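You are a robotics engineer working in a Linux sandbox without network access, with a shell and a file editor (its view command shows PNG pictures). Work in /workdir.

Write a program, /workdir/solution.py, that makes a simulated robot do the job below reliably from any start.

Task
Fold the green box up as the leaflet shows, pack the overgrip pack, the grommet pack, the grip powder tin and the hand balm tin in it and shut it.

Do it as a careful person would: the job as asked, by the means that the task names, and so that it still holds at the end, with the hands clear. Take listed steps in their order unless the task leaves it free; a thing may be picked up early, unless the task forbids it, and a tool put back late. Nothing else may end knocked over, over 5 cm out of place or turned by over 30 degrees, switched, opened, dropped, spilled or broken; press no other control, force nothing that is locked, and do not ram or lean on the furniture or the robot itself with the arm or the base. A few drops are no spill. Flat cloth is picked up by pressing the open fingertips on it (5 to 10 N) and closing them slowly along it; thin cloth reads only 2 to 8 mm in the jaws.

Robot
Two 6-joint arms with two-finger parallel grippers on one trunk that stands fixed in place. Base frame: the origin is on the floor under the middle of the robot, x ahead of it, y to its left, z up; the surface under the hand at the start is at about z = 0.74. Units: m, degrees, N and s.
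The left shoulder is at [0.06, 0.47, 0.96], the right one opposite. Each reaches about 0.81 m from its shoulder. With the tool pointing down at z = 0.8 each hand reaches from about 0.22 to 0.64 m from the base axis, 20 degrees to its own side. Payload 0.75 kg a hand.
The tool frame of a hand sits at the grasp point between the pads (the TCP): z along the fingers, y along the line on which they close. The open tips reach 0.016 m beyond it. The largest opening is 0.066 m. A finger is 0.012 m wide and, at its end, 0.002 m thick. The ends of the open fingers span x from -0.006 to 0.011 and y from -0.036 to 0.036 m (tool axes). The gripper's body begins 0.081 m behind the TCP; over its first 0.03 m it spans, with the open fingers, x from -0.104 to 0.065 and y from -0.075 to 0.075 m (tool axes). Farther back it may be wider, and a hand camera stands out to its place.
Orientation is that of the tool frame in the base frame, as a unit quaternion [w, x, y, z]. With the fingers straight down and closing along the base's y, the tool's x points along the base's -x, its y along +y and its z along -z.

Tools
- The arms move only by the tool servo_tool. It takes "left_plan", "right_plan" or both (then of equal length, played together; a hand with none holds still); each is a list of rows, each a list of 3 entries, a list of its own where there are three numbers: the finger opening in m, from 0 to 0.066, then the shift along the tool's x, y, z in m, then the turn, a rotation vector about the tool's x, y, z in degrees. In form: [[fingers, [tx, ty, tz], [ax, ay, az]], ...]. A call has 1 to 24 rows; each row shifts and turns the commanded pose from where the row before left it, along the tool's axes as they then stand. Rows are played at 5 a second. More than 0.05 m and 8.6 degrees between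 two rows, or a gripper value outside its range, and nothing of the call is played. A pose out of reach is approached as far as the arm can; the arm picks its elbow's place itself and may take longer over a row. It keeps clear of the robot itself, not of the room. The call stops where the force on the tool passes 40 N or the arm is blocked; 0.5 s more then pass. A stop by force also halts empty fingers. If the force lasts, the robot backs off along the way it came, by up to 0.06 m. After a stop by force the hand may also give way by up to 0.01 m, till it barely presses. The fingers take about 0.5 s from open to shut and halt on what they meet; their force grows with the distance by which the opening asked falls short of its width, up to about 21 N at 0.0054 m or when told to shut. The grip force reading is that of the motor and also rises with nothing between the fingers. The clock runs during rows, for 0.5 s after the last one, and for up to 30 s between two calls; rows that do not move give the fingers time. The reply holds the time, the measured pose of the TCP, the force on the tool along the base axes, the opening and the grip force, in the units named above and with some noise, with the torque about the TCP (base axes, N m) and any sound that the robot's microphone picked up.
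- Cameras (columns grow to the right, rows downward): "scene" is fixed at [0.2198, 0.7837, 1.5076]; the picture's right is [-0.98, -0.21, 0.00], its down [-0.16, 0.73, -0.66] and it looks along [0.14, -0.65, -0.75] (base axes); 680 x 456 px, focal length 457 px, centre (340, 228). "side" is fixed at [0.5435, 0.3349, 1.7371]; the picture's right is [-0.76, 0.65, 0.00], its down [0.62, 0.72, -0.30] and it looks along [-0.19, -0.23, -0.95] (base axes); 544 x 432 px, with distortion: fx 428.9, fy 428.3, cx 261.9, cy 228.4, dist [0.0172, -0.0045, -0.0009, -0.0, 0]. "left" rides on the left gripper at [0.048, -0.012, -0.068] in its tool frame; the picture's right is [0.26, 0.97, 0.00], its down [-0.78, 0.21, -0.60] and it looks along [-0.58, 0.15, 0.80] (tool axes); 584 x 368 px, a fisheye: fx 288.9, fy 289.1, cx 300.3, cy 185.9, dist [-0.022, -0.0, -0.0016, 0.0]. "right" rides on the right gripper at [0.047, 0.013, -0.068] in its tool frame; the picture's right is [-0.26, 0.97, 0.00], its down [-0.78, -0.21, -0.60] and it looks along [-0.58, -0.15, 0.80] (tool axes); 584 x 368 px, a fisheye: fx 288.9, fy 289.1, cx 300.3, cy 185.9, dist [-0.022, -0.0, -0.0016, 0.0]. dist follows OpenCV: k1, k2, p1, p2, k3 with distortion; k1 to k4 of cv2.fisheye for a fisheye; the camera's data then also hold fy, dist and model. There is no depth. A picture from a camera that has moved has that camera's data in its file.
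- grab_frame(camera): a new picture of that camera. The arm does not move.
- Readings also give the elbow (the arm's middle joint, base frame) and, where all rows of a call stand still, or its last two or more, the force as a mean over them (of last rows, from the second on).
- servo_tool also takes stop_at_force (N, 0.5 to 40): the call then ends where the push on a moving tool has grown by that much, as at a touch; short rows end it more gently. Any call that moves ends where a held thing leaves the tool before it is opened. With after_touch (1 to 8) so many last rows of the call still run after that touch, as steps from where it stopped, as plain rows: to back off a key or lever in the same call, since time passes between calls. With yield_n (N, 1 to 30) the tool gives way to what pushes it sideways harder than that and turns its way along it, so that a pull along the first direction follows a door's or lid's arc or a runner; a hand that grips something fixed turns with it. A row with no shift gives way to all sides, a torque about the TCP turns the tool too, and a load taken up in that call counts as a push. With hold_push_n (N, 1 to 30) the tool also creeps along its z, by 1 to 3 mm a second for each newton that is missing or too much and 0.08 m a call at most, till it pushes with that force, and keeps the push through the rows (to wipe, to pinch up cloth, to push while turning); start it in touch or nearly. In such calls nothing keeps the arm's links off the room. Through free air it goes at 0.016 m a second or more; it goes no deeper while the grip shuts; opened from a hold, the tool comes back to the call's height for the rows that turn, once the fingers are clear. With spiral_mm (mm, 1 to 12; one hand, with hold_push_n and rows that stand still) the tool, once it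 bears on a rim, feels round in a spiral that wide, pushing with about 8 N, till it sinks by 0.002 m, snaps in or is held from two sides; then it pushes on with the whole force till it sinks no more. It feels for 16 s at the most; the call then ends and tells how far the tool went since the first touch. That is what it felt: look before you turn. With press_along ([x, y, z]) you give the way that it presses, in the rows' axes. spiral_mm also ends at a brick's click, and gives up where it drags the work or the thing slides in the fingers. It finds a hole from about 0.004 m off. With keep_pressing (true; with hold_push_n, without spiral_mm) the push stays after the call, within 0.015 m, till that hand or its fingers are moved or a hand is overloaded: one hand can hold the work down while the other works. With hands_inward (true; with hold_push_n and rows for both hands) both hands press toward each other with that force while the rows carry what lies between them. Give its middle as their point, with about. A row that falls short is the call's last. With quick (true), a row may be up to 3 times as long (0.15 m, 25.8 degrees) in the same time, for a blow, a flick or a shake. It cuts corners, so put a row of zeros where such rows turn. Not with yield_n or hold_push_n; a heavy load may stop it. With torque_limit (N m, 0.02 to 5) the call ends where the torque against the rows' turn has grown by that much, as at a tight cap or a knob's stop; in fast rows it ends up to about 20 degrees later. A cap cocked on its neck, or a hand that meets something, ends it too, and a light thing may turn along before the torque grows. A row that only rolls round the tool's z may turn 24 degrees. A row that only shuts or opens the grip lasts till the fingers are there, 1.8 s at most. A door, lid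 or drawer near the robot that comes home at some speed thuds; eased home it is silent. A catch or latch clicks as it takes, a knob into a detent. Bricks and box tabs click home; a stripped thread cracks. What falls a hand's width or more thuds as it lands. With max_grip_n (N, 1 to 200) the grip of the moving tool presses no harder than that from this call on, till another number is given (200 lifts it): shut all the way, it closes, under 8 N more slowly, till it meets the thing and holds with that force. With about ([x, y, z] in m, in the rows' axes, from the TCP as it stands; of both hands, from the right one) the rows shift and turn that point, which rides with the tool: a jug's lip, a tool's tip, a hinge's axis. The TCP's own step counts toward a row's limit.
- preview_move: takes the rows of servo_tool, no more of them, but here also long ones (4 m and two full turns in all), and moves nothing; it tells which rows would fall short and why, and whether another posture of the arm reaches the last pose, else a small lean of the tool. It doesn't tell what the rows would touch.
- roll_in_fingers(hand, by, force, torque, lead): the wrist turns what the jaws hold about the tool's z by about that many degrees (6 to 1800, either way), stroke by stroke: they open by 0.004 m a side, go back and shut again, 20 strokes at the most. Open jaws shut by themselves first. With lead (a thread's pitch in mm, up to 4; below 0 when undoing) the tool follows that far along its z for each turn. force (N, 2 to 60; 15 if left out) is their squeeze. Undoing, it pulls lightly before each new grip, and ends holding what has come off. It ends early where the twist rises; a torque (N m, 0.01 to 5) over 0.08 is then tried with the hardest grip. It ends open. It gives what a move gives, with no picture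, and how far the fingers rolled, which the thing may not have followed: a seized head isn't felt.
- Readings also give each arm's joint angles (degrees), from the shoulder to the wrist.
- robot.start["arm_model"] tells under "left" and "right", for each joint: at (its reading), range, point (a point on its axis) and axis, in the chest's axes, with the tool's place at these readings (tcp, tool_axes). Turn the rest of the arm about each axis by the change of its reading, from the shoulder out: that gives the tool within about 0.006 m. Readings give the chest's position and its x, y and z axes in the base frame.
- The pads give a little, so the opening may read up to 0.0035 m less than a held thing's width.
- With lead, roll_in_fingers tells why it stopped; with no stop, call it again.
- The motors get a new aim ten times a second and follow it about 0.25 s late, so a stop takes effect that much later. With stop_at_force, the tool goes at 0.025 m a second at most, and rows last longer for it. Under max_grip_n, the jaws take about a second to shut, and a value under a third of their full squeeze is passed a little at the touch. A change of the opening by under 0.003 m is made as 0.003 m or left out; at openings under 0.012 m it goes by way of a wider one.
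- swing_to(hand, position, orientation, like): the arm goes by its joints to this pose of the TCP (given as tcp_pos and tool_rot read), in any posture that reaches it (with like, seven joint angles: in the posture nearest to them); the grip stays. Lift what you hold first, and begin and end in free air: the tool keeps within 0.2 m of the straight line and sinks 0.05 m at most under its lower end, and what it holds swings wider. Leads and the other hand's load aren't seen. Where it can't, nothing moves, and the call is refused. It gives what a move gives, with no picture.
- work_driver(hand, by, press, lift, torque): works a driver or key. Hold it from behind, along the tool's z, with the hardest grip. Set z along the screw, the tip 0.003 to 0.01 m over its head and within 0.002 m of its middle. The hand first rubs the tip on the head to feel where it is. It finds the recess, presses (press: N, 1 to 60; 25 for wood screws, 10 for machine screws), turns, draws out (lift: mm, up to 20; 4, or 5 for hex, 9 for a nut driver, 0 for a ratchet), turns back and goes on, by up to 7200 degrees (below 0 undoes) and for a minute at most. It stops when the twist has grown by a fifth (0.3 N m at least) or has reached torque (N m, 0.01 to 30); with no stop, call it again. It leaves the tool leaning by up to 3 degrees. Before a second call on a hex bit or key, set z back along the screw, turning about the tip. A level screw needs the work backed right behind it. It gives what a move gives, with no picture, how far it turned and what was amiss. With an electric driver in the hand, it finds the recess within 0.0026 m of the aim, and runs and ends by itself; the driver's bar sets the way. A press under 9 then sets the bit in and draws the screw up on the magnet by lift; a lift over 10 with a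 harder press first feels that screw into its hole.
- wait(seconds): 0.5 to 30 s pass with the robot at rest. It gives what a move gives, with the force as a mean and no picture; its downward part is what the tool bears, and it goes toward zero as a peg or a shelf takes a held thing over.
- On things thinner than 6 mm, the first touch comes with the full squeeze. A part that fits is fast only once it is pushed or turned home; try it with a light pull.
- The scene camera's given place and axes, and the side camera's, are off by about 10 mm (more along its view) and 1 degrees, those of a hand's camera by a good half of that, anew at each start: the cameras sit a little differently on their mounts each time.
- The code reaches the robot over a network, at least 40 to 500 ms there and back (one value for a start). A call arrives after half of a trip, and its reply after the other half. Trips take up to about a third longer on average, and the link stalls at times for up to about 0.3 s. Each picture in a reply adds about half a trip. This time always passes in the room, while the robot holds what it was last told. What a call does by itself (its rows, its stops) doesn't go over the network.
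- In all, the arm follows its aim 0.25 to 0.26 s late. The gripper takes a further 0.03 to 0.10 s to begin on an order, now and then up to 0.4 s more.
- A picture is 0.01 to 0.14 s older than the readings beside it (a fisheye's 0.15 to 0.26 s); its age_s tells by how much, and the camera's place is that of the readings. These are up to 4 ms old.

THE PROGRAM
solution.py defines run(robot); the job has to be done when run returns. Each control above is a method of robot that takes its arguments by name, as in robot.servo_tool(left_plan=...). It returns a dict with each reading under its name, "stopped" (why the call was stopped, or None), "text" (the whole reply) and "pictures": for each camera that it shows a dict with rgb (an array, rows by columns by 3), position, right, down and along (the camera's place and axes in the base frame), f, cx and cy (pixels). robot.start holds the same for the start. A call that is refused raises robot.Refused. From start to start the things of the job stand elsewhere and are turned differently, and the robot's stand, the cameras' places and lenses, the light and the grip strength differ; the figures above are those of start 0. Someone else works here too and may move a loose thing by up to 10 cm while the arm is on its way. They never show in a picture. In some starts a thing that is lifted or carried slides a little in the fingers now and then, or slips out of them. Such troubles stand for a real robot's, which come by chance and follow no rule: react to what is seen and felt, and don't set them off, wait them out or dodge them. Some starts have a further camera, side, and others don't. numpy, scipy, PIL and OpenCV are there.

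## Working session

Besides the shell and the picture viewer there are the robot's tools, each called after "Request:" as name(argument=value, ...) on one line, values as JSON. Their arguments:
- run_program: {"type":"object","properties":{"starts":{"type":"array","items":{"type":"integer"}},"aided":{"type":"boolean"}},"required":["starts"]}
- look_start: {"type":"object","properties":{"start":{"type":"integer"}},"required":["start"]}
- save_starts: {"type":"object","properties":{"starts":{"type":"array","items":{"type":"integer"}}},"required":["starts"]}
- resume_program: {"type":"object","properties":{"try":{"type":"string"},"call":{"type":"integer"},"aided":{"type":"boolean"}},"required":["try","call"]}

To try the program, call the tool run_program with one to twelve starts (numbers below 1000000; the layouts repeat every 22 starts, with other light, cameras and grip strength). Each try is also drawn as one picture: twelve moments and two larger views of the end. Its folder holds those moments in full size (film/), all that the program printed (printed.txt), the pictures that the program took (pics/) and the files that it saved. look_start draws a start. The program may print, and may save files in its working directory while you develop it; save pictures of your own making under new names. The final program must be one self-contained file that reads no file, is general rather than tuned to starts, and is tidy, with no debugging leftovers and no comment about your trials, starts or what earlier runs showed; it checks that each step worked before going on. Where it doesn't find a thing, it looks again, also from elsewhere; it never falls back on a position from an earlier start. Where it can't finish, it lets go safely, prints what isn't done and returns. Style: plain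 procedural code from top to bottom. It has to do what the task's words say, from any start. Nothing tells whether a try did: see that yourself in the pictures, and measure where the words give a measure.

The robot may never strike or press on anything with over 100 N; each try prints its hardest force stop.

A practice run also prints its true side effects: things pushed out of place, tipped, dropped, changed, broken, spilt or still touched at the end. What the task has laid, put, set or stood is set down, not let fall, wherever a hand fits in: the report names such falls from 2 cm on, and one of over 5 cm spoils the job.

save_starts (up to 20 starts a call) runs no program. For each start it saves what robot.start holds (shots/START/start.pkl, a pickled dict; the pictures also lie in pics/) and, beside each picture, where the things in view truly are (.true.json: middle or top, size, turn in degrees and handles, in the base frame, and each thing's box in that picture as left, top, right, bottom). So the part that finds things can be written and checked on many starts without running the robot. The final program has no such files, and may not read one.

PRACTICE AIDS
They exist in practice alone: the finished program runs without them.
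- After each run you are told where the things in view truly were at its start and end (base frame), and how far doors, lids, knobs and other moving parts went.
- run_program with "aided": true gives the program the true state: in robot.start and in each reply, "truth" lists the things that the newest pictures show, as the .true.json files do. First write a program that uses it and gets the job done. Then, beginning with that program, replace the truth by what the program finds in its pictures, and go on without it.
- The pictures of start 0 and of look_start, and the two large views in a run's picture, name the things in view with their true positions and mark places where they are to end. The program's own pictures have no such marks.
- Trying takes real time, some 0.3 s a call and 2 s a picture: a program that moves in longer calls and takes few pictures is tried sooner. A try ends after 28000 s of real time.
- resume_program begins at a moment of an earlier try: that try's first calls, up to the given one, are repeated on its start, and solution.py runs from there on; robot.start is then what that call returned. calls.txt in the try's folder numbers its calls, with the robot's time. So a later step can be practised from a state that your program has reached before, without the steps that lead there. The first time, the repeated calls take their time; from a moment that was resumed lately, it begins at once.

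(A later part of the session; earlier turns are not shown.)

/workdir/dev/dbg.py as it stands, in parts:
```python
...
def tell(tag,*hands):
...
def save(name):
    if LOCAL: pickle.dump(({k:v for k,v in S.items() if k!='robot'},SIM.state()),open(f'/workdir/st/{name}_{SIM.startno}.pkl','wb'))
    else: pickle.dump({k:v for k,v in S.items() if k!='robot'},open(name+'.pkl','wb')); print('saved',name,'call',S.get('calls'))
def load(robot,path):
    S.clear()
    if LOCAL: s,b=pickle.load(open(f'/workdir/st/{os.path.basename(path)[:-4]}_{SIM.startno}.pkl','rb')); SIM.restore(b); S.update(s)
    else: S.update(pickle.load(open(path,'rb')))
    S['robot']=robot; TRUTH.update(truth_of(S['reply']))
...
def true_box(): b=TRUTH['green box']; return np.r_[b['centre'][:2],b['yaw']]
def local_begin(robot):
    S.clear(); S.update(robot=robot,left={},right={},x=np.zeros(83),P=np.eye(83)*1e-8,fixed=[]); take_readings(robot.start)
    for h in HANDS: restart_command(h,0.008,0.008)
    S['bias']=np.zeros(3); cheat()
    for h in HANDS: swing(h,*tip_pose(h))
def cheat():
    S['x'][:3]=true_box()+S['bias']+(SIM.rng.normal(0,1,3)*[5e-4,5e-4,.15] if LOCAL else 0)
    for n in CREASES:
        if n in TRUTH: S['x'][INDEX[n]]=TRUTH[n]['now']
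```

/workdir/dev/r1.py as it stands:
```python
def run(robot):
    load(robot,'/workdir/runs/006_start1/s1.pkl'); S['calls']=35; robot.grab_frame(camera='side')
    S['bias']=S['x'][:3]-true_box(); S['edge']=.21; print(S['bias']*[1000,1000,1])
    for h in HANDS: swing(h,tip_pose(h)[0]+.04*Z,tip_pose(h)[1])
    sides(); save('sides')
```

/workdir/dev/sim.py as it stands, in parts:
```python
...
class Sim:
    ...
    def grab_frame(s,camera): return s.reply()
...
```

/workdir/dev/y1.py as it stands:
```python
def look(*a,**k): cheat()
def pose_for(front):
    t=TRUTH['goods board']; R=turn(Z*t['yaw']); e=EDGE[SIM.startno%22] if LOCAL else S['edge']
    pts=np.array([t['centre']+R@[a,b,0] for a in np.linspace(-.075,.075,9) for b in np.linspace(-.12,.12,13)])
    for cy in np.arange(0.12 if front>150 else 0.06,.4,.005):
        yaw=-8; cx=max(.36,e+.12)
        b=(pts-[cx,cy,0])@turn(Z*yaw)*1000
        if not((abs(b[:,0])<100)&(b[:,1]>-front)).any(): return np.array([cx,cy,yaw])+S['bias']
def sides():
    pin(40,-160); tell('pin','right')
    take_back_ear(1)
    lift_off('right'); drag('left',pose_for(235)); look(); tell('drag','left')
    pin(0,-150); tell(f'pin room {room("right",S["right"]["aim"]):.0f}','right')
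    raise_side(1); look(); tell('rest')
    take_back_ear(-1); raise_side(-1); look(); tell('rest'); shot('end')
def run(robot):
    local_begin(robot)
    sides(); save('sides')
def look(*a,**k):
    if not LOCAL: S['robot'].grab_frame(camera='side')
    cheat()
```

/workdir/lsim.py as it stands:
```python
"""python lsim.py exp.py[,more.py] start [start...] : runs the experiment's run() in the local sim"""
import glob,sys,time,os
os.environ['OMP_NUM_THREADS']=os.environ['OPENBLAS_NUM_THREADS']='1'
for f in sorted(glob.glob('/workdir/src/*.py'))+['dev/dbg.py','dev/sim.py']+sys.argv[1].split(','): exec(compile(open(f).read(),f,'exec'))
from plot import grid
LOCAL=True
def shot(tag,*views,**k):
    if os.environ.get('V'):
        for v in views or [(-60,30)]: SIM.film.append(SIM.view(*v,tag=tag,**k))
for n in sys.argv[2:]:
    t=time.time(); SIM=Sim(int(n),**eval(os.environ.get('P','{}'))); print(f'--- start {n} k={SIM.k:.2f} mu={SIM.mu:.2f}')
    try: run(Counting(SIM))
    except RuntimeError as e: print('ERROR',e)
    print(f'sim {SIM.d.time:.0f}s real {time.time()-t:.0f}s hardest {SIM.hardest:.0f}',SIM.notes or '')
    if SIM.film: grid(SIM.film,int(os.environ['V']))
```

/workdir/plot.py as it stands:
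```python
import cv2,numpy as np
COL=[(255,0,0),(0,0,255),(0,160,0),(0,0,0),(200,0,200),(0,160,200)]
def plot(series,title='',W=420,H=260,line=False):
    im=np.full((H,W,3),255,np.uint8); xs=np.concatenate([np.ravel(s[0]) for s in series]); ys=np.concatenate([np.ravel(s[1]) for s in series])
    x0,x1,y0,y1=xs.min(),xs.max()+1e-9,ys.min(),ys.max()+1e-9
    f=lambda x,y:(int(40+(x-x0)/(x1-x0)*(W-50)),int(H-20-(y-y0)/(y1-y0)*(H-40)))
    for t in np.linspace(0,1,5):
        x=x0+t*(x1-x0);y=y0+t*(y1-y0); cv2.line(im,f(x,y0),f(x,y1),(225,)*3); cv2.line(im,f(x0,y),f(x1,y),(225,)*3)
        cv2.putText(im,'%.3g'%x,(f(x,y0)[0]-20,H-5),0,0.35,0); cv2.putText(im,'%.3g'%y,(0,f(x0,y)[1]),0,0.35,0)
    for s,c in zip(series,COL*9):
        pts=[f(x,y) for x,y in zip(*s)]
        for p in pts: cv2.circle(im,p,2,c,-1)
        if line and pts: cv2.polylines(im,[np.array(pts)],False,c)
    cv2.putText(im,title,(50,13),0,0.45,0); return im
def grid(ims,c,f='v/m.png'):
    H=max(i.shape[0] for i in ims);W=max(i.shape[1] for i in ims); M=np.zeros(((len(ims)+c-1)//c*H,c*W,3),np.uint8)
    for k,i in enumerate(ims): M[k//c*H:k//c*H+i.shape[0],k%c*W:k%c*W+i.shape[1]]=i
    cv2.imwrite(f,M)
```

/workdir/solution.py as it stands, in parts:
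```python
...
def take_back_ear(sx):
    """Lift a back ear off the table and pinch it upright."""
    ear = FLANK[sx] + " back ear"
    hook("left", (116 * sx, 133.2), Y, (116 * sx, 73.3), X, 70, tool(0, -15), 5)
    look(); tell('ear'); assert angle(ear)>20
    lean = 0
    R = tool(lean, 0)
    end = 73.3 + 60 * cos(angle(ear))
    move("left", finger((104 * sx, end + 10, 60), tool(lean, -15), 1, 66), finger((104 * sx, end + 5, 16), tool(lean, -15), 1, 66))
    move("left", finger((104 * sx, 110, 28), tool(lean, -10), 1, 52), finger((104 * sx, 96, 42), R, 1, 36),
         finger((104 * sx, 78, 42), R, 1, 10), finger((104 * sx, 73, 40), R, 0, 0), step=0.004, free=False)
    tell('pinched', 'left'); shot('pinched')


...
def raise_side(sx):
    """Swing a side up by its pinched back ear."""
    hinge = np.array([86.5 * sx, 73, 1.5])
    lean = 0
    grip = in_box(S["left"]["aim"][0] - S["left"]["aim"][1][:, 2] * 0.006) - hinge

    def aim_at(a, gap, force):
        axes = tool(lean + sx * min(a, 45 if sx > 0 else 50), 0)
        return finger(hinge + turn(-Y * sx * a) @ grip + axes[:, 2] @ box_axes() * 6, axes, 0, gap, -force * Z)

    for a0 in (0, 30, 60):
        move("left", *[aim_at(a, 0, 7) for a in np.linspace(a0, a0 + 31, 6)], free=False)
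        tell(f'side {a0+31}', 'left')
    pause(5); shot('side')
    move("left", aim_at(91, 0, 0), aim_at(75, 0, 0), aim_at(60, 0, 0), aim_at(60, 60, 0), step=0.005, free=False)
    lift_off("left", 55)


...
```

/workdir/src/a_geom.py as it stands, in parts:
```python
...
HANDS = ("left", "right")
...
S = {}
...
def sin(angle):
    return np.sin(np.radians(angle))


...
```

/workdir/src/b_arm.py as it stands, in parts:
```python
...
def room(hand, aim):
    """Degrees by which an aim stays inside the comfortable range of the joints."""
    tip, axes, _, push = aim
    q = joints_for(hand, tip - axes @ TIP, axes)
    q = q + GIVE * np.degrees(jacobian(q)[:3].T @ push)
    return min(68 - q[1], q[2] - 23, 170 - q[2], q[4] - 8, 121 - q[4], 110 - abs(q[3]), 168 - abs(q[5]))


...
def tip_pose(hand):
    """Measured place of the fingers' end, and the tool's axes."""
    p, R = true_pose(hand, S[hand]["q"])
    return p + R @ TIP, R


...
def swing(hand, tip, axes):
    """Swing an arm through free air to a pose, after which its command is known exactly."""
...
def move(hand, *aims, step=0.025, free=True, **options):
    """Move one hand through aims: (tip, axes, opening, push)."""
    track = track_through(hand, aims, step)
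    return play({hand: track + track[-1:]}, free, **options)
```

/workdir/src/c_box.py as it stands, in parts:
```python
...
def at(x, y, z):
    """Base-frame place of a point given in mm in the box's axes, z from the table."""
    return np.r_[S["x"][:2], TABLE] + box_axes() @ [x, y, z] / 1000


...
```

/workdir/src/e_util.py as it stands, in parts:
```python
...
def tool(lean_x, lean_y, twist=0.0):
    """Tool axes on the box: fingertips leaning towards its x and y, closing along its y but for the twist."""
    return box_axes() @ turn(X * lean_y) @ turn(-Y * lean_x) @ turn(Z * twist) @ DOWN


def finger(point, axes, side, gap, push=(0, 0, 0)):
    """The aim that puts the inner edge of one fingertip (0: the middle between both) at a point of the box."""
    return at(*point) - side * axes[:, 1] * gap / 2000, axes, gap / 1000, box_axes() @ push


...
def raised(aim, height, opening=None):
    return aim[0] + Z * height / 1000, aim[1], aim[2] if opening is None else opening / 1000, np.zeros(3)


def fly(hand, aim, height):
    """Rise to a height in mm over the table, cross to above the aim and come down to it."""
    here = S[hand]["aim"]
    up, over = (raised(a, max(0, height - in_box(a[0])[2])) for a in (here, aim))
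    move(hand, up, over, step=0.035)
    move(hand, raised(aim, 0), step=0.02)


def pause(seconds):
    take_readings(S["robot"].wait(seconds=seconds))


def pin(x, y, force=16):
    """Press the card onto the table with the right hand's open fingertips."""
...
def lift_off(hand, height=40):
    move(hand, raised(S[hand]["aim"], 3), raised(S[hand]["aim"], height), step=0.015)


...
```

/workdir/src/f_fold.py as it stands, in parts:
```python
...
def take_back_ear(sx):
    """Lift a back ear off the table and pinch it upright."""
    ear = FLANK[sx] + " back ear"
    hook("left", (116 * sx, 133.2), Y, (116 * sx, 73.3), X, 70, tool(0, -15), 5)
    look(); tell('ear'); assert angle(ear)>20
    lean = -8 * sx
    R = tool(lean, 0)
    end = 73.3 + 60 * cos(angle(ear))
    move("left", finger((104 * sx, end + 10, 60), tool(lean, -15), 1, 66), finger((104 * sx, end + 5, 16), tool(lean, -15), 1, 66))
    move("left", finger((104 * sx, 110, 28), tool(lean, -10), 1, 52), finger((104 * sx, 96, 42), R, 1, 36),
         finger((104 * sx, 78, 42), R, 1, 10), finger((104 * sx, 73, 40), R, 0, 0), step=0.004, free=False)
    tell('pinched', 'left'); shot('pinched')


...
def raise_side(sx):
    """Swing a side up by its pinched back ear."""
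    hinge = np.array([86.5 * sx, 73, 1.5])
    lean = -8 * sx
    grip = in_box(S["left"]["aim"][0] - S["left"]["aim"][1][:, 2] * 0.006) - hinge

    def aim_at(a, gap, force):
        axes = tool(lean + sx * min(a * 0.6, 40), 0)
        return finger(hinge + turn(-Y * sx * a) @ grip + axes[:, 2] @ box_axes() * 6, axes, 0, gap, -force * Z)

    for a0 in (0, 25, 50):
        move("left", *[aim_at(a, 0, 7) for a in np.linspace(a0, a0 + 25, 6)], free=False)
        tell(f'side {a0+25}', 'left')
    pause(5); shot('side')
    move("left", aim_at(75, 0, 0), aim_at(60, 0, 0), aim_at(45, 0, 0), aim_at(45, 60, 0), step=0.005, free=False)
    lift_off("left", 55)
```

```bash
cd /workdir && python - <<'E'
s=open('src/f_fold.py').read()
s=s.replace("min(a, 45 if sx > 0 else 50)","min(a * 0.6, 40)").replace("    lean = 0\n","    lean = -8 * sx\n").replace("for a0 in (0, 30, 60):","for a0 in (0, 25, 50):").replace("a0 + 31","a0 + 25").replace("a0+31","a0+25")
s=s.replace("aim_at(91, 0, 0), aim_at(75, 0, 0), aim_at(60, 0, 0), aim_at(60, 60, 0)","aim_at(75, 0, 0), aim_at(60, 0, 0), aim_at(45, 0, 0), aim_at(45, 60, 0)")
open('src/f_fold.py','w').write(s)
E
python lsim.py dev/y1.py 0 2 | grep -v -e over -e down -e hooked && ./mk dev/y1.py dev/r1.py
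```

```text
--- start 0 k=0.31 mu=0.33
[12] pin: x=350 y=233 yaw=-27 |r miss -1,-0,-0 g66/0 |I/R1:21 I/R-1:7  
[24] up: RBE=68 x=351 |l miss -1,2,-1 g66/1 |L1/RBE:4 I/R1:22 I/R-1:10  
[27] ear: RBE=34  
[32] pinched: RBE=90 |l miss -1,1,1 g3/19 |L1/RBE:19 L-1/RBE:18 I/R1:20 I/R-1:10  
[36] drag: B=-1 RBE=89 x=360 y=219 yaw=-8 |l miss 0,-0,1 g2/19 |L1/RBE:20 L-1/RBE:20  
[41] pin room 16: B=-3 Lid=-1 LFE=1 RFE=2 tilt=2 |r miss -0,-1,-0 g66/0 |L1/RBE:15 L-1/RBE:21 I/R1:12 I/R-1:14  
[43] side 25: B=-1 Lid=0 RS=22 RFE=-0 x=358 y=220 tilt=0 |l miss -1,2,-5 g3/19 |L1/RBE:20 L-1/RBE:17 I/R1:14 I/R-1:12  
[45] side 50: RS=43 LFE=-0 x=356 yaw=-6 |l miss -0,4,-3 g3/19 |L1/RBE:20 L-1/RBE:17 I/R1:15 I/R-1:11  
[47] side 75: RS=67 |l miss -1,3,-2 g3/19 |L1/RBE:18 L-1/RBE:20 I/R1:15 I/R-1:11  
[57] rest: RS=37 RBE=51  
[65] up:  |l miss 0,0,0 g67/4 |LBE/L1:11 I/R1:18 I/R-1:15 force 
[71] ear: LBE=23 y=217 yaw=-5  
[76] pinched: F=2 B=-3 Lid=-1 LFE=2 LBE=88 tilt=2 |l miss -0,1,-1 g3/19 |LBE/L1:20 LBE/L-1:18 I/R1:12 I/R-1:13  
[78] side 25: LS=19 LFE=0 LBE=89 x=359 y=218 |l miss -5,3,-3 g3/19 |LBE/L1:20 LBE/L-1:17 I/R1:11 I/R-1:14  
[80] side 50: F=0 B=0 Lid=-0 LS=42 yaw=-6 tilt=0 |l miss -5,3,-3 g3/19 |LBE/L1:20 LBE/L-1:17 I/R1:14 I/R-1:17  
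[82] side 75: LS=67 |l miss -3,4,-2 g3/19 |LBE/L1:21 LBE/L-1:17 I/R1:14 I/R-1:17  
[92] rest: LS=35 LBE=51  
sim 92s real 22s hardest 49 
--- start 2 k=0.26 mu=0.34
[12] pin: x=409 y=314 yaw=8 |r miss -1,-1,1 g66/0 |I/R1:5 I/R-1:14  
[25] up: RBE=69 |l miss -0,1,-0 g66/1 |L1/RBE:4 I/R1:6 I/R-1:14  
[28] ear: RBE=35  
[33] pinched: B=-2 RBE=89 |l miss -1,1,-1 g3/22 |L1/RBE:23 L-1/RBE:22 I/R1:6 I/R-1:14  
[37] drag: F=2 B=-3 Lid=-2 RS=-1 LFE=2 RFE=2 RBE=88 x=370 y=308 yaw=-8 tilt=3 |l miss 0,-0,1 g3/22 |L1/RBE:23 L-1/RBE:23  
[42] pin room 1:  |r miss -1,2,1 g66/0 |L1/RBE:23 L-1/RBE:22 I/R-1:18  
[44] side 25: RS=18 RFE=1 x=363 yaw=-6 |l miss -1,1,-4 g3/22 |L1/RBE:23 L-1/RBE:21 I/R1:4 I/R-1:19  
[46] side 50: F=0 B=-1 Lid=0 RS=35 LFE=0 x=358 yaw=-5 tilt=0 |l miss -1,2,-2 g3/22 |L1/RBE:24 L-1/RBE:21 I/R1:4 I/R-1:20  
ERROR the left hand does not reach
sim 46s real 9s hardest 24 
```

Request:
resume_program(try="006_start1", call=35, aided=true)

```text
start 1: the program ran to its end; ended at 82 s after 14 calls; force stops 0; side effects: kit box inner is still touched; picture: runs/023_start1/film.png
truly, at the start (base frame, m): green box middle [0.375, 0.03, 0.741], turned 4.0 degrees; overgrip pack middle [0.418, -0.375, 0.758], turned 148.0 degrees; green box inside top [0.374, 0.032, 0.743], turned 4.0 degrees; grommet pack middle [0.35, -0.332, 0.758], turned 148.0 degrees; grip powder tin middle [0.475, -0.287, 0.758], turned 148.0 degrees; hand balm tin middle [0.407, -0.244, 0.758], turned 148.0 degrees; green box left side middle [0.262, 0.022, 0.741], turned to -0.0 degrees (shut 90.0, open 0.0); green box front wall middle [0.382, -0.073, 0.741], turned to -0.0 degrees (shut 90.0, open 0.0); green box back wall middle [0.367, 0.133, 0.741], turned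 to -0.0 degrees (shut 90.0, open 0.0); goods board middle [0.415, -0.308, 0.746], turned 148.0 degrees; green box wall top middle [0.384, -0.103, 0.741], turned to -0.0 degrees (shut 90.0, open 0.0); green box left front ear middle [0.269, -0.08, 0.741], turned to -0.0 degrees (shut 90.0, open 0.0); green box right side middle [0.487, 0.038, 0.741], turned to -0.0 degrees (shut 90.0, open 0.0); green box left back ear middle [0.255, 0.125, 0.741], turned to 0.0 degrees (shut 90.0, open 0.0); green box inner wall middle [0.386, -0.132, 0.741], turned to -0.0 degrees (shut 90.0, open 0.0); green box right front ear middle [0.494, -0.064, 0.741], turned to -0.0 degrees (shut 90.0, open 0.0)
truly, at the end (base frame, m): green box middle [0.375, 0.03, 0.742], turned 4.0 degrees; overgrip pack middle [0.418, -0.375, 0.758], turned 148.0 degrees; green box inside top [0.375, 0.032, 0.743], turned 4.0 degrees; grommet pack middle [0.35, -0.332, 0.758], turned 148.0 degrees; grip powder tin middle [0.475, -0.287, 0.758], turned 148.0 degrees; hand balm tin middle [0.407, -0.244, 0.758], turned 148.0 degrees; green box inner wall middle [0.386, -0.132, 0.741], turned to 0.1 degrees (shut 90.0, open 0.0); green box wall top middle [0.384, -0.103, 0.741], turned to -0.1 degrees (shut 90.0, open 0.0); green box front wall middle [0.382, -0.073, 0.742], turned to -0.0 degrees (shut 90.0, open 0.0); green box right back ear middle [0.481, 0.14, 0.742], turned to 0.6 degrees (shut 90.0, open 0.0); green box right front ear middle [0.495, -0.065, 0.742], turned to 0.0 degrees (shut 90.0, open 0.0); green box right side middle [0.488, 0.037, 0.742], turned to 0.0 degrees (shut 90.0, open 0.0); green box back wall middle [0.368, 0.133, 0.742], turned to 0.0 degrees (shut 90.0, open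 0.0); green box left front ear middle [0.269, -0.08, 0.742], turned to 0.0 degrees (shut 90.0, open 0.0); green box right lid wing middle [0.464, 0.241, 0.741], turned to 0.0 degrees (shut 90.0, open 0.0); goods board middle [0.415, -0.308, 0.746], turned 148.0 degrees
truly, parts that move: green box left side turns from 90 (shut) to 0 (open) degrees: -0 at the start, -0 to -0 on the way, -0 at the end; green box front wall turns from 90 (shut) to 0 (open) degrees: -0 at the start, -0 to -0 on the way, -0 at the end; green box back wall turns from 90 (shut) to 0 (open) degrees: -0 at the start, -0 to -0 on the way, 0 at the end; green box wall top turns from 90 (shut) to 0 (open) degrees: -0 at the start, -0.1 to -0 on the way, -0.1 at the end; green box left front ear turns from 90 (shut) to 0 (open) degrees: -0 at the start, -0 to -0 on the way, 0 at the end; green box right side turns from 90 (shut) to 0 (open) degrees: -0 at the start, -0 to -0 on the way, 0 at the end; green box left back ear turns from 90 (shut) to 0 (open) degrees: 0 at the start, 0 to 0 on the way, 0 at the end; green box inner wall turns from 90 (shut) to 0 (open) degrees: -0 at the start, -0 to 0.1 on the way, 0.1 at the end
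[ 2.5 -2.2 -0.2]
[66] pin: x=375 y=30 yaw=4 |r miss 0,-1,-1 g66/0 F 5,3,14  
[71] over:  |l miss 1,2,1 g66/0 F 4,-3,4  
[73] down:  |l miss 1,2,1 g66/0 F 11,-8,14  
[75] hooked:  |l miss -1,-1,2 g66/0 F -7,11,0  
[78] up:  |l miss -5,-1,-7 g66/0 F -16,16,1  
[82] ear:   
lution.py", line 716, in g
    try: f(Counting(robot))
         ~^^^^^^^^^^^^^^^^^
  File "solution.py", line 757, in run
    sides(); save('sides')
    ~~~~~^^
  File "solution.py", line 742, in sides
    take_back_ear(1)
    ~~~~~~~~~~~~~^^^
  File "solution.py", line 641, in take_back_ear
    look(); tell('ear'); assert angle(ear)>20
                                ^^^^^^^^^^^^^
AssertionError
```

```bash
cd /workdir && cat > dev/r3.py <<'E'
def look(*a,**k):
    if not LOCAL: S['robot'].grab_frame(camera='left')
    cheat()
def run(robot):
    load(robot,'/workdir/runs/006_start1/s1.pkl'); S['calls']=35; robot.grab_frame(camera='side')
    S['bias']=S['x'][:3]-true_box(); S['edge']=.21
    for h in HANDS: swing(h,tip_pose(h)[0]+.04*Z,tip_pose(h)[1])
    pin(40,-160)
    R=tool(0,0); e=np.array([116,133.2,0.5])
    fly('left',finger(e+[0,7,10],R,1,66),60); save('over')
    move('left',finger(e+[0,7,0],R,1,66),finger(e+[0,7,0],R,1,66,-3*Z),step=.003,free=False); tell('down','left')
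    move('left',finger(e+[0,1,0],R,1,66,-3*Z),step=.003,free=False); look(); tell('in','left')
    tip=S['left']['aim'][0]
    for z in (0,0,1,2,4,8,14,22,32,42):
        move('left',(tip+Z*z/1000,R,0,-3*Z*(z==0)),step=.001 if z<5 else .003,free=False,max_grip_n=3)
        if z>1: look()
        tell(f'z{z} {S["left"]["opening"]*1000:.1f}','left')
E
./mk dev/r3.py
```

```text
(no output)
```

Request:
resume_program(try="006_start1", call=35, aided=true)

```text
start 1: the program ran to its end; ended at 97 s after 28 calls; force stops 0; side effects: kit box inner is still touched; picture: runs/024_start1/film.png
truly, at the start (base frame, m): green box middle [0.375, 0.03, 0.741], turned 4.0 degrees; overgrip pack middle [0.418, -0.375, 0.758], turned 148.0 degrees; green box inside top [0.374, 0.032, 0.743], turned 4.0 degrees; grommet pack middle [0.35, -0.332, 0.758], turned 148.0 degrees; grip powder tin middle [0.475, -0.287, 0.758], turned 148.0 degrees; hand balm tin middle [0.407, -0.244, 0.758], turned 148.0 degrees; green box left side middle [0.262, 0.022, 0.741], turned to -0.0 degrees (shut 90.0, open 0.0); green box front wall middle [0.382, -0.073, 0.741], turned to -0.0 degrees (shut 90.0, open 0.0); green box back wall middle [0.367, 0.133, 0.741], turned to -0.0 degrees (shut 90.0, open 0.0); goods board middle [0.415, -0.308, 0.746], turned 148.0 degrees; green box wall top middle [0.384, -0.103, 0.741], turned to -0.0 degrees (shut 90.0, open 0.0); green box left front ear middle [0.269, -0.08, 0.741], turned to -0.0 degrees (shut 90.0, open 0.0); green box right side middle [0.487, 0.038, 0.741], turned to -0.0 degrees (shut 90.0, open 0.0); green box left back ear middle [0.255, 0.125, 0.741], turned to 0.0 degrees (shut 90.0, open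 0.0); green box inner wall middle [0.386, -0.132, 0.741], turned to -0.0 degrees (shut 90.0, open 0.0); green box right front ear middle [0.494, -0.064, 0.741], turned to -0.0 degrees (shut 90.0, open 0.0)
truly, at the end (base frame, m): green box middle [0.376, 0.03, 0.742], turned 3.0 degrees; overgrip pack middle [0.418, -0.375, 0.758], turned 148.0 degrees; green box inside top [0.376, 0.032, 0.743], turned 3.0 degrees; grommet pack middle [0.35, -0.332, 0.758], turned 148.0 degrees; grip powder tin middle [0.475, -0.287, 0.758], turned 148.0 degrees; hand balm tin middle [0.407, -0.244, 0.758], turned 148.0 degrees; green box inner wall middle [0.386, -0.132, 0.741], turned to 0.1 degrees (shut 90.0, open 0.0); green box wall top middle [0.384, -0.103, 0.741], turned to -0.1 degrees (shut 90.0, open 0.0); green box right back ear middle [0.483, 0.139, 0.742], turned to 1.2 degrees (shut 90.0, open 0.0); green box front wall middle [0.382, -0.073, 0.742], turned to -0.0 degrees (shut 90.0, open 0.0); green box right front ear middle [0.495, -0.066, 0.742], turned to 0.0 degrees (shut 90.0, open 0.0); green box right side middle [0.489, 0.037, 0.742], turned to 0.0 degrees (shut 90.0, open 0.0); green box right lid wing middle [0.466, 0.24, 0.742], turned to 0.0 degrees (shut 90.0, open 0.0); green box back wall middle [0.37, 0.133, 0.742], turned to 0.0 degrees (shut 90.0, open 0.0); green box left front ear middle [0.27, -0.079, 0.742], turned to 0.0 degrees (shut 90.0, open 0.0); green box lid middle [0.364, 0.231, 0.742], turned to 0.0 degrees (shut 90.0, open 0.0)
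truly, parts that move: green box left side turns from 90 (shut) to 0 (open) degrees: -0 at the start, -0 to -0 on the way, -0 at the end; green box front wall turns from 90 (shut) to 0 (open) degrees: -0 at the start, -0 to -0 on the way, -0 at the end; green box back wall turns from 90 (shut) to 0 (open) degrees: -0 at the start, -0 to -0 on the way, 0 at the end; green box wall top turns from 90 (shut) to 0 (open) degrees: -0 at the start, -0.1 to -0 on the way, -0.1 at the end; green box left front ear turns from 90 (shut) to 0 (open) degrees: -0 at the start, -0 to -0 on the way, 0 at the end; green box right side turns from 90 (shut) to 0 (open) degrees: -0 at the start, -0 to -0 on the way, 0 at the end; green box left back ear turns from 90 (shut) to 0 (open) degrees: 0 at the start, 0 to 0 on the way, 0 at the end; green box inner wall turns from 90 (shut) to 0 (open) degrees: -0 at the start, -0 to 0.1 on the way, 0.1 at the end
saved over call 43
[73] down: x=375 y=30 yaw=4 |l miss -1,1,4 g65/0 F -7,7,15  
[74] in:  |l miss 3,2,4 g65/0 F -17,17,11  
[81] z0 59.8:  |l miss 3,0,4 g60/2 F -3,5,11  
[82] z0 59.8:  |l miss 3,0,4 g60/2 F -4,5,12  
[84] z1 56.4:  |l miss 4,2,3 g56/2 F 6,-3,-6  
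[85] z2 53.0: RBE=2 |l miss 5,4,3 g53/2 F 12,-7,-7  
[87] z4 53.0:  |l miss 5,4,1 g53/2 F 7,-2,-6  
[89] z8 42.8:  |l miss 2,-2,3 g43/0 F 7,-5,-6  
[90] z14 15.8:  |l miss 2,-2,2 g16/0 F 4,-4,-8  
[92] z22 0.0:  |l miss 3,-4,5 g0/21 F 17,-15,-6  
[94] z32 0.0:  |l miss 2,-3,3 g0/21 F 10,-9,-7  
[96] z42 0.0:  |l miss 1,-2,3 g0/21 F 10,-7,-6
```

```bash
cd /workdir && ls runs/024_start1/pics | grep png; cat mont.py plot.py | head -60; python - <<'E'
import cv2,glob,numpy as np
fs=sorted(glob.glob('/workdir/runs/024_start1/pics/*left.png'))[:4]
ims=[cv2.imread(f) for f in fs]
cv2.imwrite('/workdir/v/m.png',np.vstack([np.hstack(ims[:2]),np.hstack(ims[2:])]))
E
```

```text
046_scene.png
047_side.png
059_left.png
066_left.png
069_left.png
071_left.png
073_left.png
076_left.png
078_left.png
080_left.png
import cv2,sys,numpy as np
# mont.py out cols scale files... ; prefix r: rotates by 180
out,cols,sc=sys.argv[1],int(sys.argv[2]),float(sys.argv[3])
ims=[]
for f in sys.argv[4:]:
    im=cv2.imread(f)
    if ('left' in f or 'right' in f) : im=im[::-1,::-1].copy()
    im=cv2.resize(im,None,fx=sc,fy=sc,interpolation=cv2.INTER_CUBIC if sc>1 else cv2.INTER_AREA)
    cv2.putText(im,f.split('/')[-1][:-4],(5,18),0,0.55,(0,255,255),1); ims.append(im)
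H=max(i.shape[0] for i in ims);W=max(i.shape[1] for i in ims)
rows=(len(ims)+cols-1)//cols
M=np.zeros((rows*H,cols*W,3),np.uint8)
for k,i in enumerate(ims): M[k//cols*H:k//cols*H+i.shape[0],k%cols*W:k%cols*W+i.shape[1]]=i
cv2.imwrite(out,M)
import cv2,numpy as np
COL=[(255,0,0),(0,0,255),(0,160,0),(0,0,0),(200,0,200),(0,160,200)]
def plot(series,title='',W=420,H=260,line=False):
    im=np.full((H,W,3),255,np.uint8); xs=np.concatenate([np.ravel(s[0]) for s in series]); ys=np.concatenate([np.ravel(s[1]) for s in series])
    x0,x1,y0,y1=xs.min(),xs.max()+1e-9,ys.min(),ys.max()+1e-9
    f=lambda x,y:(int(40+(x-x0)/(x1-x0)*(W-50)),int(H-20-(y-y0)/(y1-y0)*(H-40)))
    for t in np.linspace(0,1,5):
        x=x0+t*(x1-x0);y=y0+t*(y1-y0); cv2.line(im,f(x,y0),f(x,y1),(225,)*3); cv2.line(im,f(x0,y),f(x1,y),(225,)*3)
        cv2.putText(im,'%.3g'%x,(f(x,y0)[0]-20,H-5),0,0.35,0); cv2.putText(im,'%.3g'%y,(0,f(x0,y)[1]),0,0.35,0)
    for s,c in zip(series,COL*9):
        pts=[f(x,y) for x,y in zip(*s)]
        for p in pts: cv2.circle(im,p,2,c,-1)
        if line and pts: cv2.polylines(im,[np.array(pts)],False,c)
    cv2.putText(im,title,(50,13),0,0.45,0); return im
def grid(ims,c,f='v/m.png'):
    H=max(i.shape[0] for i in ims);W=max(i.shape[1] for i in ims); M=np.zeros(((len(ims)+c-1)//c*H,c*W,3),np.uint8)
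    for k,i in enumerate(ims): M[k//c*H:k//c*H+i.shape[0],k%c*W:k%c*W+i.shape[1]]=i
    cv2.imwrite(f,M)
```

View /workdir/v/m.png

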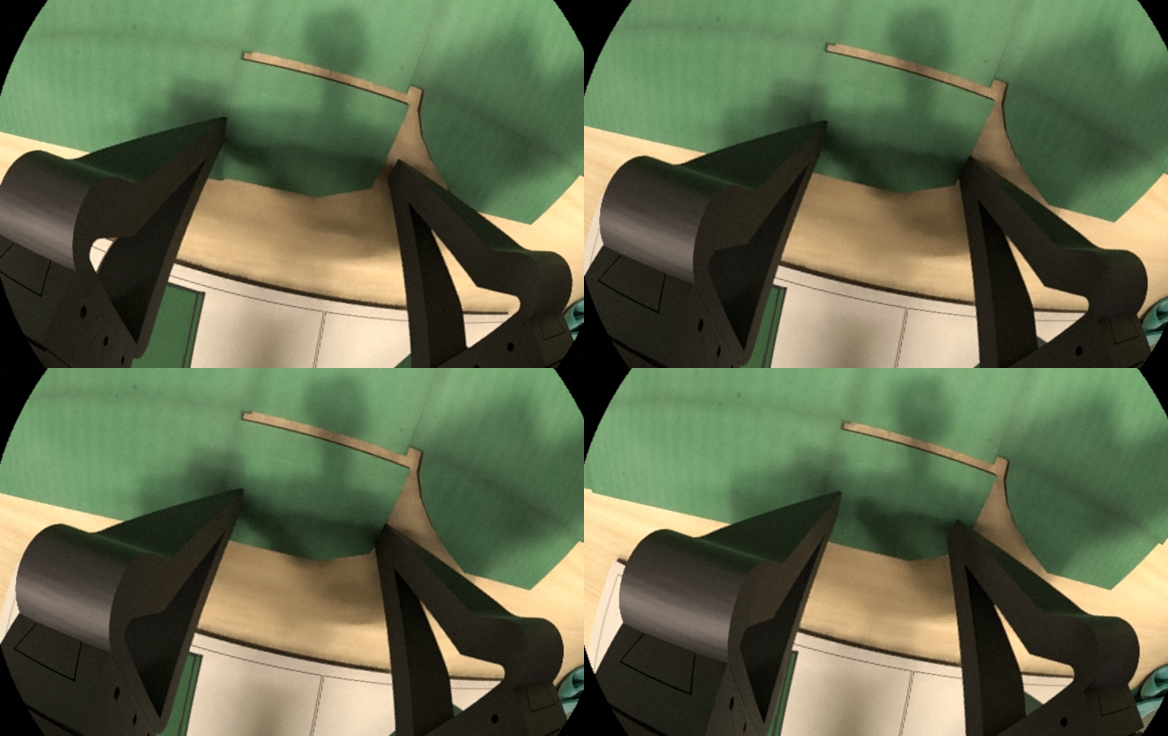

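```bash
cd /workdir && cat > dev/r3.py <<'E'
def look(*a,**k):
    if not LOCAL: S['robot'].grab_frame(camera='left')
    cheat()
def run(robot):
    load(robot,'/workdir/runs/024_start1/over.pkl')
    R=tool(0,-12); e=np.array([112,133.2,1.2])
    move('left',finger(e+[0,6,20],R,1,66)); move('left',finger(e+[0,6,8],R,1,66)); tell('over','left')
    move('left',finger(e+[0,6,0],R,1,66),finger(e+[0,6,0],R,1,66,-3*Z),step=.003,free=False); tell('down','left')
    tip=S['left']['aim'][0]
    for z in (0,0,0.01,1,2,4,8,14,22,32,42):
        move('left',(tip+Z*z/1000,R,0,-3*Z*(z==0)),step=.001 if z<5 else .003,free=False,max_grip_n=3)
        if z>1: look()
        tell(f'z{z} {S["left"]["opening"]*1000:.1f}','left')
        if S['left']['opening']<.002: break
    print(S['reply']['text'][:300])
E
./mk dev/r3.py
```

```text
(no output)
```

Request:
resume_program(try="024_start1", call=43, aided=true)

```text
start 1: the program ran to its end; ended at 96 s after 19 calls; force stops 0; side effects: kit box inner is still touched; picture: runs/025_start1/film.png
truly, at the start (base frame, m): green box middle [0.375, 0.03, 0.741], turned 4.0 degrees; overgrip pack middle [0.418, -0.375, 0.758], turned 148.0 degrees; green box inside top [0.374, 0.032, 0.743], turned 4.0 degrees; grommet pack middle [0.35, -0.332, 0.758], turned 148.0 degrees; grip powder tin middle [0.475, -0.287, 0.758], turned 148.0 degrees; hand balm tin middle [0.407, -0.244, 0.758], turned 148.0 degrees; green box left side middle [0.262, 0.022, 0.741], turned to -0.0 degrees (shut 90.0, open 0.0); green box front wall middle [0.382, -0.073, 0.741], turned to -0.0 degrees (shut 90.0, open 0.0); green box back wall middle [0.367, 0.133, 0.741], turned to -0.0 degrees (shut 90.0, open 0.0);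 goods board middle [0.415, -0.308, 0.746], turned 148.0 degrees; green box wall top middle [0.384, -0.103, 0.741], turned to -0.0 degrees (shut 90.0, open 0.0); green box left front ear middle [0.269, -0.08, 0.741], turned to -0.0 degrees (shut 90.0, open 0.0); green box right side middle [0.487, 0.038, 0.741], turned to -0.0 degrees (shut 90.0, open 0.0); green box left back ear middle [0.255, 0.125, 0.741], turned to 0.0 degrees (shut 90.0, open 0.0); green box inner wall middle [0.386, -0.132, 0.741], turned to -0.0 degrees (shut 90.0, open 0.0); green box right front ear middle [0.494, -0.064, 0.741], turned to -0.0 degrees (shut 90.0, open 0.0)
truly, at the end (base frame, m): green box middle [0.378, 0.03, 0.742], turned 3.0 degrees; overgrip pack middle [0.418, -0.375, 0.758], turned 148.0 degrees; green box inside top [0.378, 0.032, 0.743], turned 3.0 degrees; grommet pack middle [0.35, -0.332, 0.758], turned 148.0 degrees; grip powder tin middle [0.475, -0.287, 0.758], turned 148.0 degrees; hand balm tin middle [0.407, -0.244, 0.758], turned 148.0 degrees; green box inner wall middle [0.386, -0.132, 0.741], turned to 0.1 degrees (shut 90.0, open 0.0); green box right back ear middle [0.486, 0.138, 0.747], turned to 10.3 degrees (shut 90.0, open 0.0); green box wall top middle [0.385, -0.103, 0.741], turned to -0.1 degrees (shut 90.0, open 0.0); green box front wall middle [0.383, -0.073, 0.742], turned to -0.0 degrees (shut 90.0, open 0.0); green box right front ear middle [0.496, -0.067, 0.742], turned to 0.0 degrees (shut 90.0, open 0.0); green box right lid wing middle [0.47, 0.239, 0.742], turned to 0.0 degrees (shut 90.0, open 0.0); green box back wall middle [0.373, 0.133, 0.742], turned to 0.0 degrees (shut 90.0, open 0.0); green box right side middle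 [0.491, 0.036, 0.742], turned to 0.2 degrees (shut 90.0, open 0.0); green box lid middle [0.368, 0.231, 0.742], turned to -0.0 degrees (shut 90.0, open 0.0); green box left front ear middle [0.27, -0.078, 0.742], turned to 0.0 degrees (shut 90.0, open 0.0)
truly, parts that move: green box left side turns from 90 (shut) to 0 (open) degrees: -0 at the start, -0 to -0 on the way, -0 at the end; green box front wall turns from 90 (shut) to 0 (open) degrees: -0 at the start, -0.1 to -0 on the way, -0 at the end; green box back wall turns from 90 (shut) to 0 (open) degrees: -0 at the start, -0 to -0 on the way, 0 at the end; green box wall top turns from 90 (shut) to 0 (open) degrees: -0 at the start, -0.1 to -0 on the way, -0.1 at the end; green box left front ear turns from 90 (shut) to 0 (open) degrees: -0 at the start, -0 to -0 on the way, 0 at the end; green box right side turns from 90 (shut) to 0 (open) degrees: -0 at the start, -0 to 0.2 on the way, 0.2 at the end; green box left back ear turns from 90 (shut) to 0 (open) degrees: 0 at the start, 0 to 0 on the way, 0 at the end; green box inner wall turns from 90 (shut) to 0 (open) degrees: -0 at the start, -0 to 0.1 on the way, 0.1 at the end
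[74] over: x=374 y=30 yaw=4 |l miss 0,0,-1 g66/0 F -1,-1,4  
[75] down:  |l miss 0,1,1 g66/0 F 3,-1,12  
[81] z0 33.2:  |l miss 2,9,-3 g33/2 F 0,5,10  
[82] z0 33.2:  |l miss 2,9,-3 g33/2 F 0,5,10  
[83] z0.01 33.5: RBE=1 x=376 |l miss 4,8,-2 g34/4 F 6,-1,-8  
[84] z1 33.2: RBE=3 |l miss 5,8,-1 g33/2 F -3,6,-8  
[86] z2 33.2:  |l miss 5,8,-2 g33/3 F 3,3,-9  
[88] z4 33.2: RBE=5 |l miss 5,8,-2 g33/2 F 1,5,-8  
[89] z8 33.2: RBE=10 |l miss 5,7,-1 g33/2 F 3,2,-8  
[91] z14 26.4: RBE=20 x=378 |l miss 6,7,2 g26/3 F 16,-5,-6  
[94] z22 19.8: RBE=30 |l miss 7,6,4 g20/2 F 17,-7,-4  
[96] z32 0.0: RBE=10 |l miss 2,2,2 g0/16 F -2,2,-8  
t: 95.6
left_tcp_pos: [0.4837, 0.1517, 0.795]
left_tool_rot: [0.001, -0.039, 0.995, -0.089]
left_contact_force: [-2.5, 1.4, -7.8]
left_torque: [-0.06, -0.29, 0.0]
left_opening: 0.0
left_finger_force: 15.5
left_joint angles: [33.8, 42.8, 0.0, 76.8, 10.0, 54.7, 32.9]
left_elbow: [0.2651, 0.332, 1.14]
```

```bash
cd /workdir
cat > /tmp/t.py <<'E'
import glob,pickle
for f in sorted(glob.glob('/workdir/src/*.py')): exec(open(f).read())
LAY=pickle.load(open('/workdir/layouts.pkl','rb'))
EDGE={0:.175,1:.21,2:.25,3:.21,4:.19,5:.215,6:.24,7:.21,8:.19,9:.19,10:.25,11:.19,12:.285,13:.17,14:.175,15:.215,16:.24,17:.24,18:.24,19:.18,20:.195,21:.18}
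S['x']=np.zeros(83)
for k in range(22):
    b=LAY[k]['green box']; S['x'][:3]=*b['centre'][:2],b['yaw']; s=f'{k:2d} edge {EDGE[k]:.2f}'
    for sx,sy in((1,1),(-1,1),(1,-1),(-1,-1)):
        r=[min(room('left',finger((112*sx,70*sy,3),tool(0,sy*l),-sy,62,-20*Z)) for l in (-2,L)) for L in (22,35)]
        s+=f' | {sx:2d},{sy:2d} x={at(112*sx,70*sy,0)[0]:.2f} {r[0]:4.0f} {r[1]:4.0f}'
    print(s)
E
python /tmp/t.py
```

```text
 0 edge 0.17 |  1, 1 x=0.48   22   19 | -1, 1 x=0.28   16   16 |  1,-1 x=0.42   17   17 | -1,-1 x=0.22   18   24
 1 edge 0.21 |  1, 1 x=0.48   -4  -35 | -1, 1 x=0.26   24   15 |  1,-1 x=0.49  -99  -99 | -1,-1 x=0.27   -4   -4
 2 edge 0.25 |  1, 1 x=0.51   24   19 | -1, 1 x=0.29   12   12 |  1,-1 x=0.53   13   13 | -1,-1 x=0.31   12   16
 3 edge 0.21 |  1, 1 x=0.46   22   16 | -1, 1 x=0.23   14   14 |  1,-1 x=0.45    6    6 | -1,-1 x=0.22   11   11
 4 edge 0.19 |  1, 1 x=0.45   30   24 | -1, 1 x=0.23    8    8 |  1,-1 x=0.47   18   18 | -1,-1 x=0.25    6   -8
 5 edge 0.21 |  1, 1 x=0.59    6   -3 | -1, 1 x=0.36   23   23 |  1,-1 x=0.60  -36  -36 | -1,-1 x=0.38   21   20
 6 edge 0.24 |  1, 1 x=0.47   23   16 | -1, 1 x=0.25   14   14 |  1,-1 x=0.50    5    5 | -1,-1 x=0.28   11    7
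 7 edge 0.21 |  1, 1 x=0.48   24   20 | -1, 1 x=0.26   12   12 |  1,-1 x=0.46   14   14 | -1,-1 x=0.24   12   16
 8 edge 0.19 |  1, 1 x=0.57   11    7 | -1, 1 x=0.35   23   23 |  1,-1 x=0.52    3    3 | -1,-1 x=0.31   24   30
 9 edge 0.19 |  1, 1 x=0.44   16    5 | -1, 1 x=0.24   26   17 |  1,-1 x=0.50  -44  -44 | -1,-1 x=0.29   -1   -1
10 edge 0.25 |  1, 1 x=0.48   24   17 | -1, 1 x=0.27   15   15 |  1,-1 x=0.53    5    5 | -1,-1 x=0.33   11    3
11 edge 0.19 |  1, 1 x=0.48   19   13 | -1, 1 x=0.26   16   16 |  1,-1 x=0.48    2    2 | -1,-1 x=0.26   13   12
12 edge 0.28 |  1, 1 x=0.55    4  -14 | -1, 1 x=0.34   26   21 |  1,-1 x=0.59  -71  -71 | -1,-1 x=0.37    9    9
13 edge 0.17 |  1, 1 x=0.39   26   23 | -1, 1 x=0.18   14   14 |  1,-1 x=0.44   13   13 | -1,-1 x=0.23   10  -44
14 edge 0.17 |  1, 1 x=0.43   24   15 | -1, 1 x=0.24   22   22 |  1,-1 x=0.51   -2   -2 | -1,-1 x=0.31   10   -2
15 edge 0.21 |  1, 1 x=0.47   21   12 | -1, 1 x=0.27   22   22 |  1,-1 x=0.53  -13  -13 | -1,-1 x=0.34   11   -2
16 edge 0.24 |  1, 1 x=0.52    8   -5 | -1, 1 x=0.31   26   20 |  1,-1 x=0.57  -65  -65 | -1,-1 x=0.35    5    5
17 edge 0.24 |  1, 1 x=0.46   28   21 | -1, 1 x=0.26   12   12 |  1,-1 x=0.52   12   12 | -1,-1 x=0.32    7  -11
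18 edge 0.24 |  1, 1 x=0.45   21   16 | -1, 1 x=0.23   14   14 |  1,-1 x=0.42    8    8 | -1,-1 x=0.20   12   16
19 edge 0.18 |  1, 1 x=0.44   18    8 | -1, 1 x=0.23   23   23 |  1,-1 x=0.48  -25  -25 | -1,-1 x=0.27   11    0
20 edge 0.20 |  1, 1 x=0.50   14    5 | -1, 1 x=0.28   22   22 |  1,-1 x=0.53  -34  -34 | -1,-1 x=0.31   15    5
21 edge 0.18 |  1, 1 x=0.44   20   14 | -1, 1 x=0.22   15   15 |  1,-1 x=0.41    5    5 | -1,-1 x=0.19   13   14
```

```bash
cd /workdir && cat > dev/r3.py <<'E'
def look(*a,**k):
    if not LOCAL: S['robot'].grab_frame(camera='left')
    cheat()
def pry(sx,lean,force):
    def aim_at(a,gap,f): return finger((110*sx,70.2,3+2.4*sin(max(a,0))+4.8*sin(lean)),tool(lean,a),-1,gap,-f*Z)
    fly('left',raised(aim_at(-2.3,66,0),8),60); tell('over','left')
    move('left',aim_at(-2.3,66,0),aim_at(-2.3,66,force/2),aim_at(-2.3,66,force),step=.003,free=False); tell('down','left')
    move('left',aim_at(-2.3,63,force),aim_at(-2.3,60,force),free=False); look(); tell(f'shut {S["left"]["opening"]*1000:.1f}','left')
    for a,g in((8,60),(18,57),(28,57)):
        move('left',aim_at(a-5,g,force),aim_at(a,g,force),free=False); look(); tell(f'{a} {S["left"]["opening"]*1000:.1f}','left')
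    pause(2)
    move('left',aim_at(28,66,0),raised(aim_at(28,66,0),30),step=.01); look(); tell('rest','left')
def run(robot):
    if LOCAL: local_begin(robot)
    else: load(robot,'/workdir/runs/024_start1/over.pkl'); lift_off('right')
    pry(1,8,20); pry(-1,0,20)
E
python lsim.py dev/r3.py 1; ./mk dev/r3.py
```

```text
--- start 1 k=0.29 mu=0.41
[9] over: x=375 y=30 yaw=4 |l miss 0,0,0 g66/0 |  
[12] down:  |l miss -0,1,-1 g66/0 |L1/table:4 L-1/RS:24  
[13] shut 60.8:  |l miss -0,2,-0 g61/3 |L1/RBE:4 L-1/RS:26  
[14] 8 60.4: RBE=11 |l miss 0,2,-0 g60/2 |L1/RBE:5 L-1/RS:25  
[16] 18 58.9: RBE=22 |l miss 1,4,-0 g59/7 |L1/RBE:13 L-1/RS:23  
ERROR the left hand does not reach
sim 16s real 3s hardest 29 
```

Request:
resume_program(try="024_start1", call=43, aided=true)

```text
start 1: the program ran to its end; ended at 83 s after 10 calls; force stops 0; side effects: kit box right side is still touched; kit box right back ear is still touched; picture: runs/026_start1/film.png
truly, at the start (base frame, m): green box middle [0.375, 0.03, 0.741], turned 4.0 degrees; overgrip pack middle [0.418, -0.375, 0.758], turned 148.0 degrees; green box inside top [0.374, 0.032, 0.743], turned 4.0 degrees; grommet pack middle [0.35, -0.332, 0.758], turned 148.0 degrees; grip powder tin middle [0.475, -0.287, 0.758], turned 148.0 degrees; hand balm tin middle [0.407, -0.244, 0.758], turned 148.0 degrees; green box left side middle [0.262, 0.022, 0.741], turned to -0.0 degrees (shut 90.0, open 0.0); green box front wall middle [0.382, -0.073, 0.741], turned to -0.0 degrees (shut 90.0, open 0.0); green box back wall middle [0.367, 0.133, 0.741], turned to -0.0 degrees (shut 90.0, open 0.0); goods board middle [0.415, -0.308, 0.746], turned 148.0 degrees; green box wall top middle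 [0.384, -0.103, 0.741], turned to -0.0 degrees (shut 90.0, open 0.0); green box left front ear middle [0.269, -0.08, 0.741], turned to -0.0 degrees (shut 90.0, open 0.0); green box right side middle [0.487, 0.038, 0.741], turned to -0.0 degrees (shut 90.0, open 0.0); green box left back ear middle [0.255, 0.125, 0.741], turned to 0.0 degrees (shut 90.0, open 0.0); green box inner wall middle [0.386, -0.132, 0.741], turned to -0.0 degrees (shut 90.0, open 0.0); green box right front ear middle [0.494, -0.064, 0.741], turned to -0.0 degrees (shut 90.0, open 0.0)
truly, at the end (base frame, m): green box middle [0.374, 0.031, 0.742], turned 4.0 degrees; overgrip pack middle [0.418, -0.375, 0.758], turned 148.0 degrees; green box inside top [0.374, 0.033, 0.743], turned 4.0 degrees; grommet pack middle [0.35, -0.332, 0.758], turned 148.0 degrees; grip powder tin middle [0.475, -0.287, 0.758], turned 148.0 degrees; hand balm tin middle [0.407, -0.244, 0.758], turned 148.0 degrees; green box right back ear middle [0.48, 0.14, 0.752], turned to 21.4 degrees (shut 90.0, open 0.0); green box inner wall middle [0.386, -0.131, 0.742], turned to 0.0 degrees (shut 90.0, open 0.0); green box wall top middle [0.384, -0.102, 0.742], turned to -0.0 degrees (shut 90.0, open 0.0); green box front wall middle [0.382, -0.072, 0.742], turned to 0.0 degrees (shut 90.0, open 0.0); green box right side middle [0.487, 0.039, 0.741], turned to -0.0 degrees (shut 90.0, open 0.0); green box right lid wing middle [0.462, 0.242, 0.742], turned to 0.0 degrees (shut 90.0, open 0.0); green box back wall middle [0.367, 0.134, 0.741], turned to 0.0 degrees (shut 90.0, open 0.0); green box right front ear middle [0.495, -0.063, 0.742], turned to 0.0 degrees (shut 90.0, open 0.0); green box lid middle [0.36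, 0.232, 0.742], turned to -0.0 degrees (shut 90.0, open 0.0); green box left front ear middle [0.269, -0.079, 0.742], turned to 0.0 degrees (shut 90.0, open 0.0)
truly, parts that move: green box left side turns from 90 (shut) to 0 (open) degrees: -0 at the start, -0 to -0 on the way, -0 at the end; green box front wall turns from 90 (shut) to 0 (open) degrees: -0 at the start, -0 to -0 on the way, 0 at the end; green box back wall turns from 90 (shut) to 0 (open) degrees: -0 at the start, -0 to -0 on the way, 0 at the end; green box wall top turns from 90 (shut) to 0 (open) degrees: -0 at the start, -0 to -0 on the way, -0 at the end; green box left front ear turns from 90 (shut) to 0 (open) degrees: -0 at the start, -0 to -0 on the way, 0 at the end; green box right side turns from 90 (shut) to 0 (open) degrees: -0 at the start, -0 to -0 on the way, -0 at the end; green box left back ear turns from 90 (shut) to 0 (open) degrees: 0 at the start, 0 to 0 on the way, 0 at the end; green box inner wall turns from 90 (shut) to 0 (open) degrees: -0 at the start, -0 to -0 on the way, 0 at the end
[76] over: x=374 y=30 yaw=4 |l miss 1,-0,0 g66/0 F 5,-2,5  
[78] down:  |l miss 1,0,1 g66/0 F 14,-11,26  
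[79] shut 62.9:  |l miss 0,3,1 g63/8 F -11,15,23  
[81] 8 62.6: RBE=11 |l miss 0,1,1 g63/8 F -13,16,23  
[83] 18 59.8: RBE=21 |l miss 1,3,2 g60/9 F -8,11,25  
,aim_at(a,g,force),free=False); look(); tell(f'{a} {S["left"]["opening"]*1000:.1f}','left')
    ~~~~^^^^^^^^^^^^^^^^^^^^^^^^^^^^^^^^^^^^^^^^^^^^^^^^^^^^^^^^^
  File "solution.py", line 277, in move
    return play({hand: track + track[-1:]}, free, **options)
  File "solution.py", line 244, in play
    raise RuntimeError(f"the {hand} hand does not reach")
RuntimeError: the left hand does not reach
```

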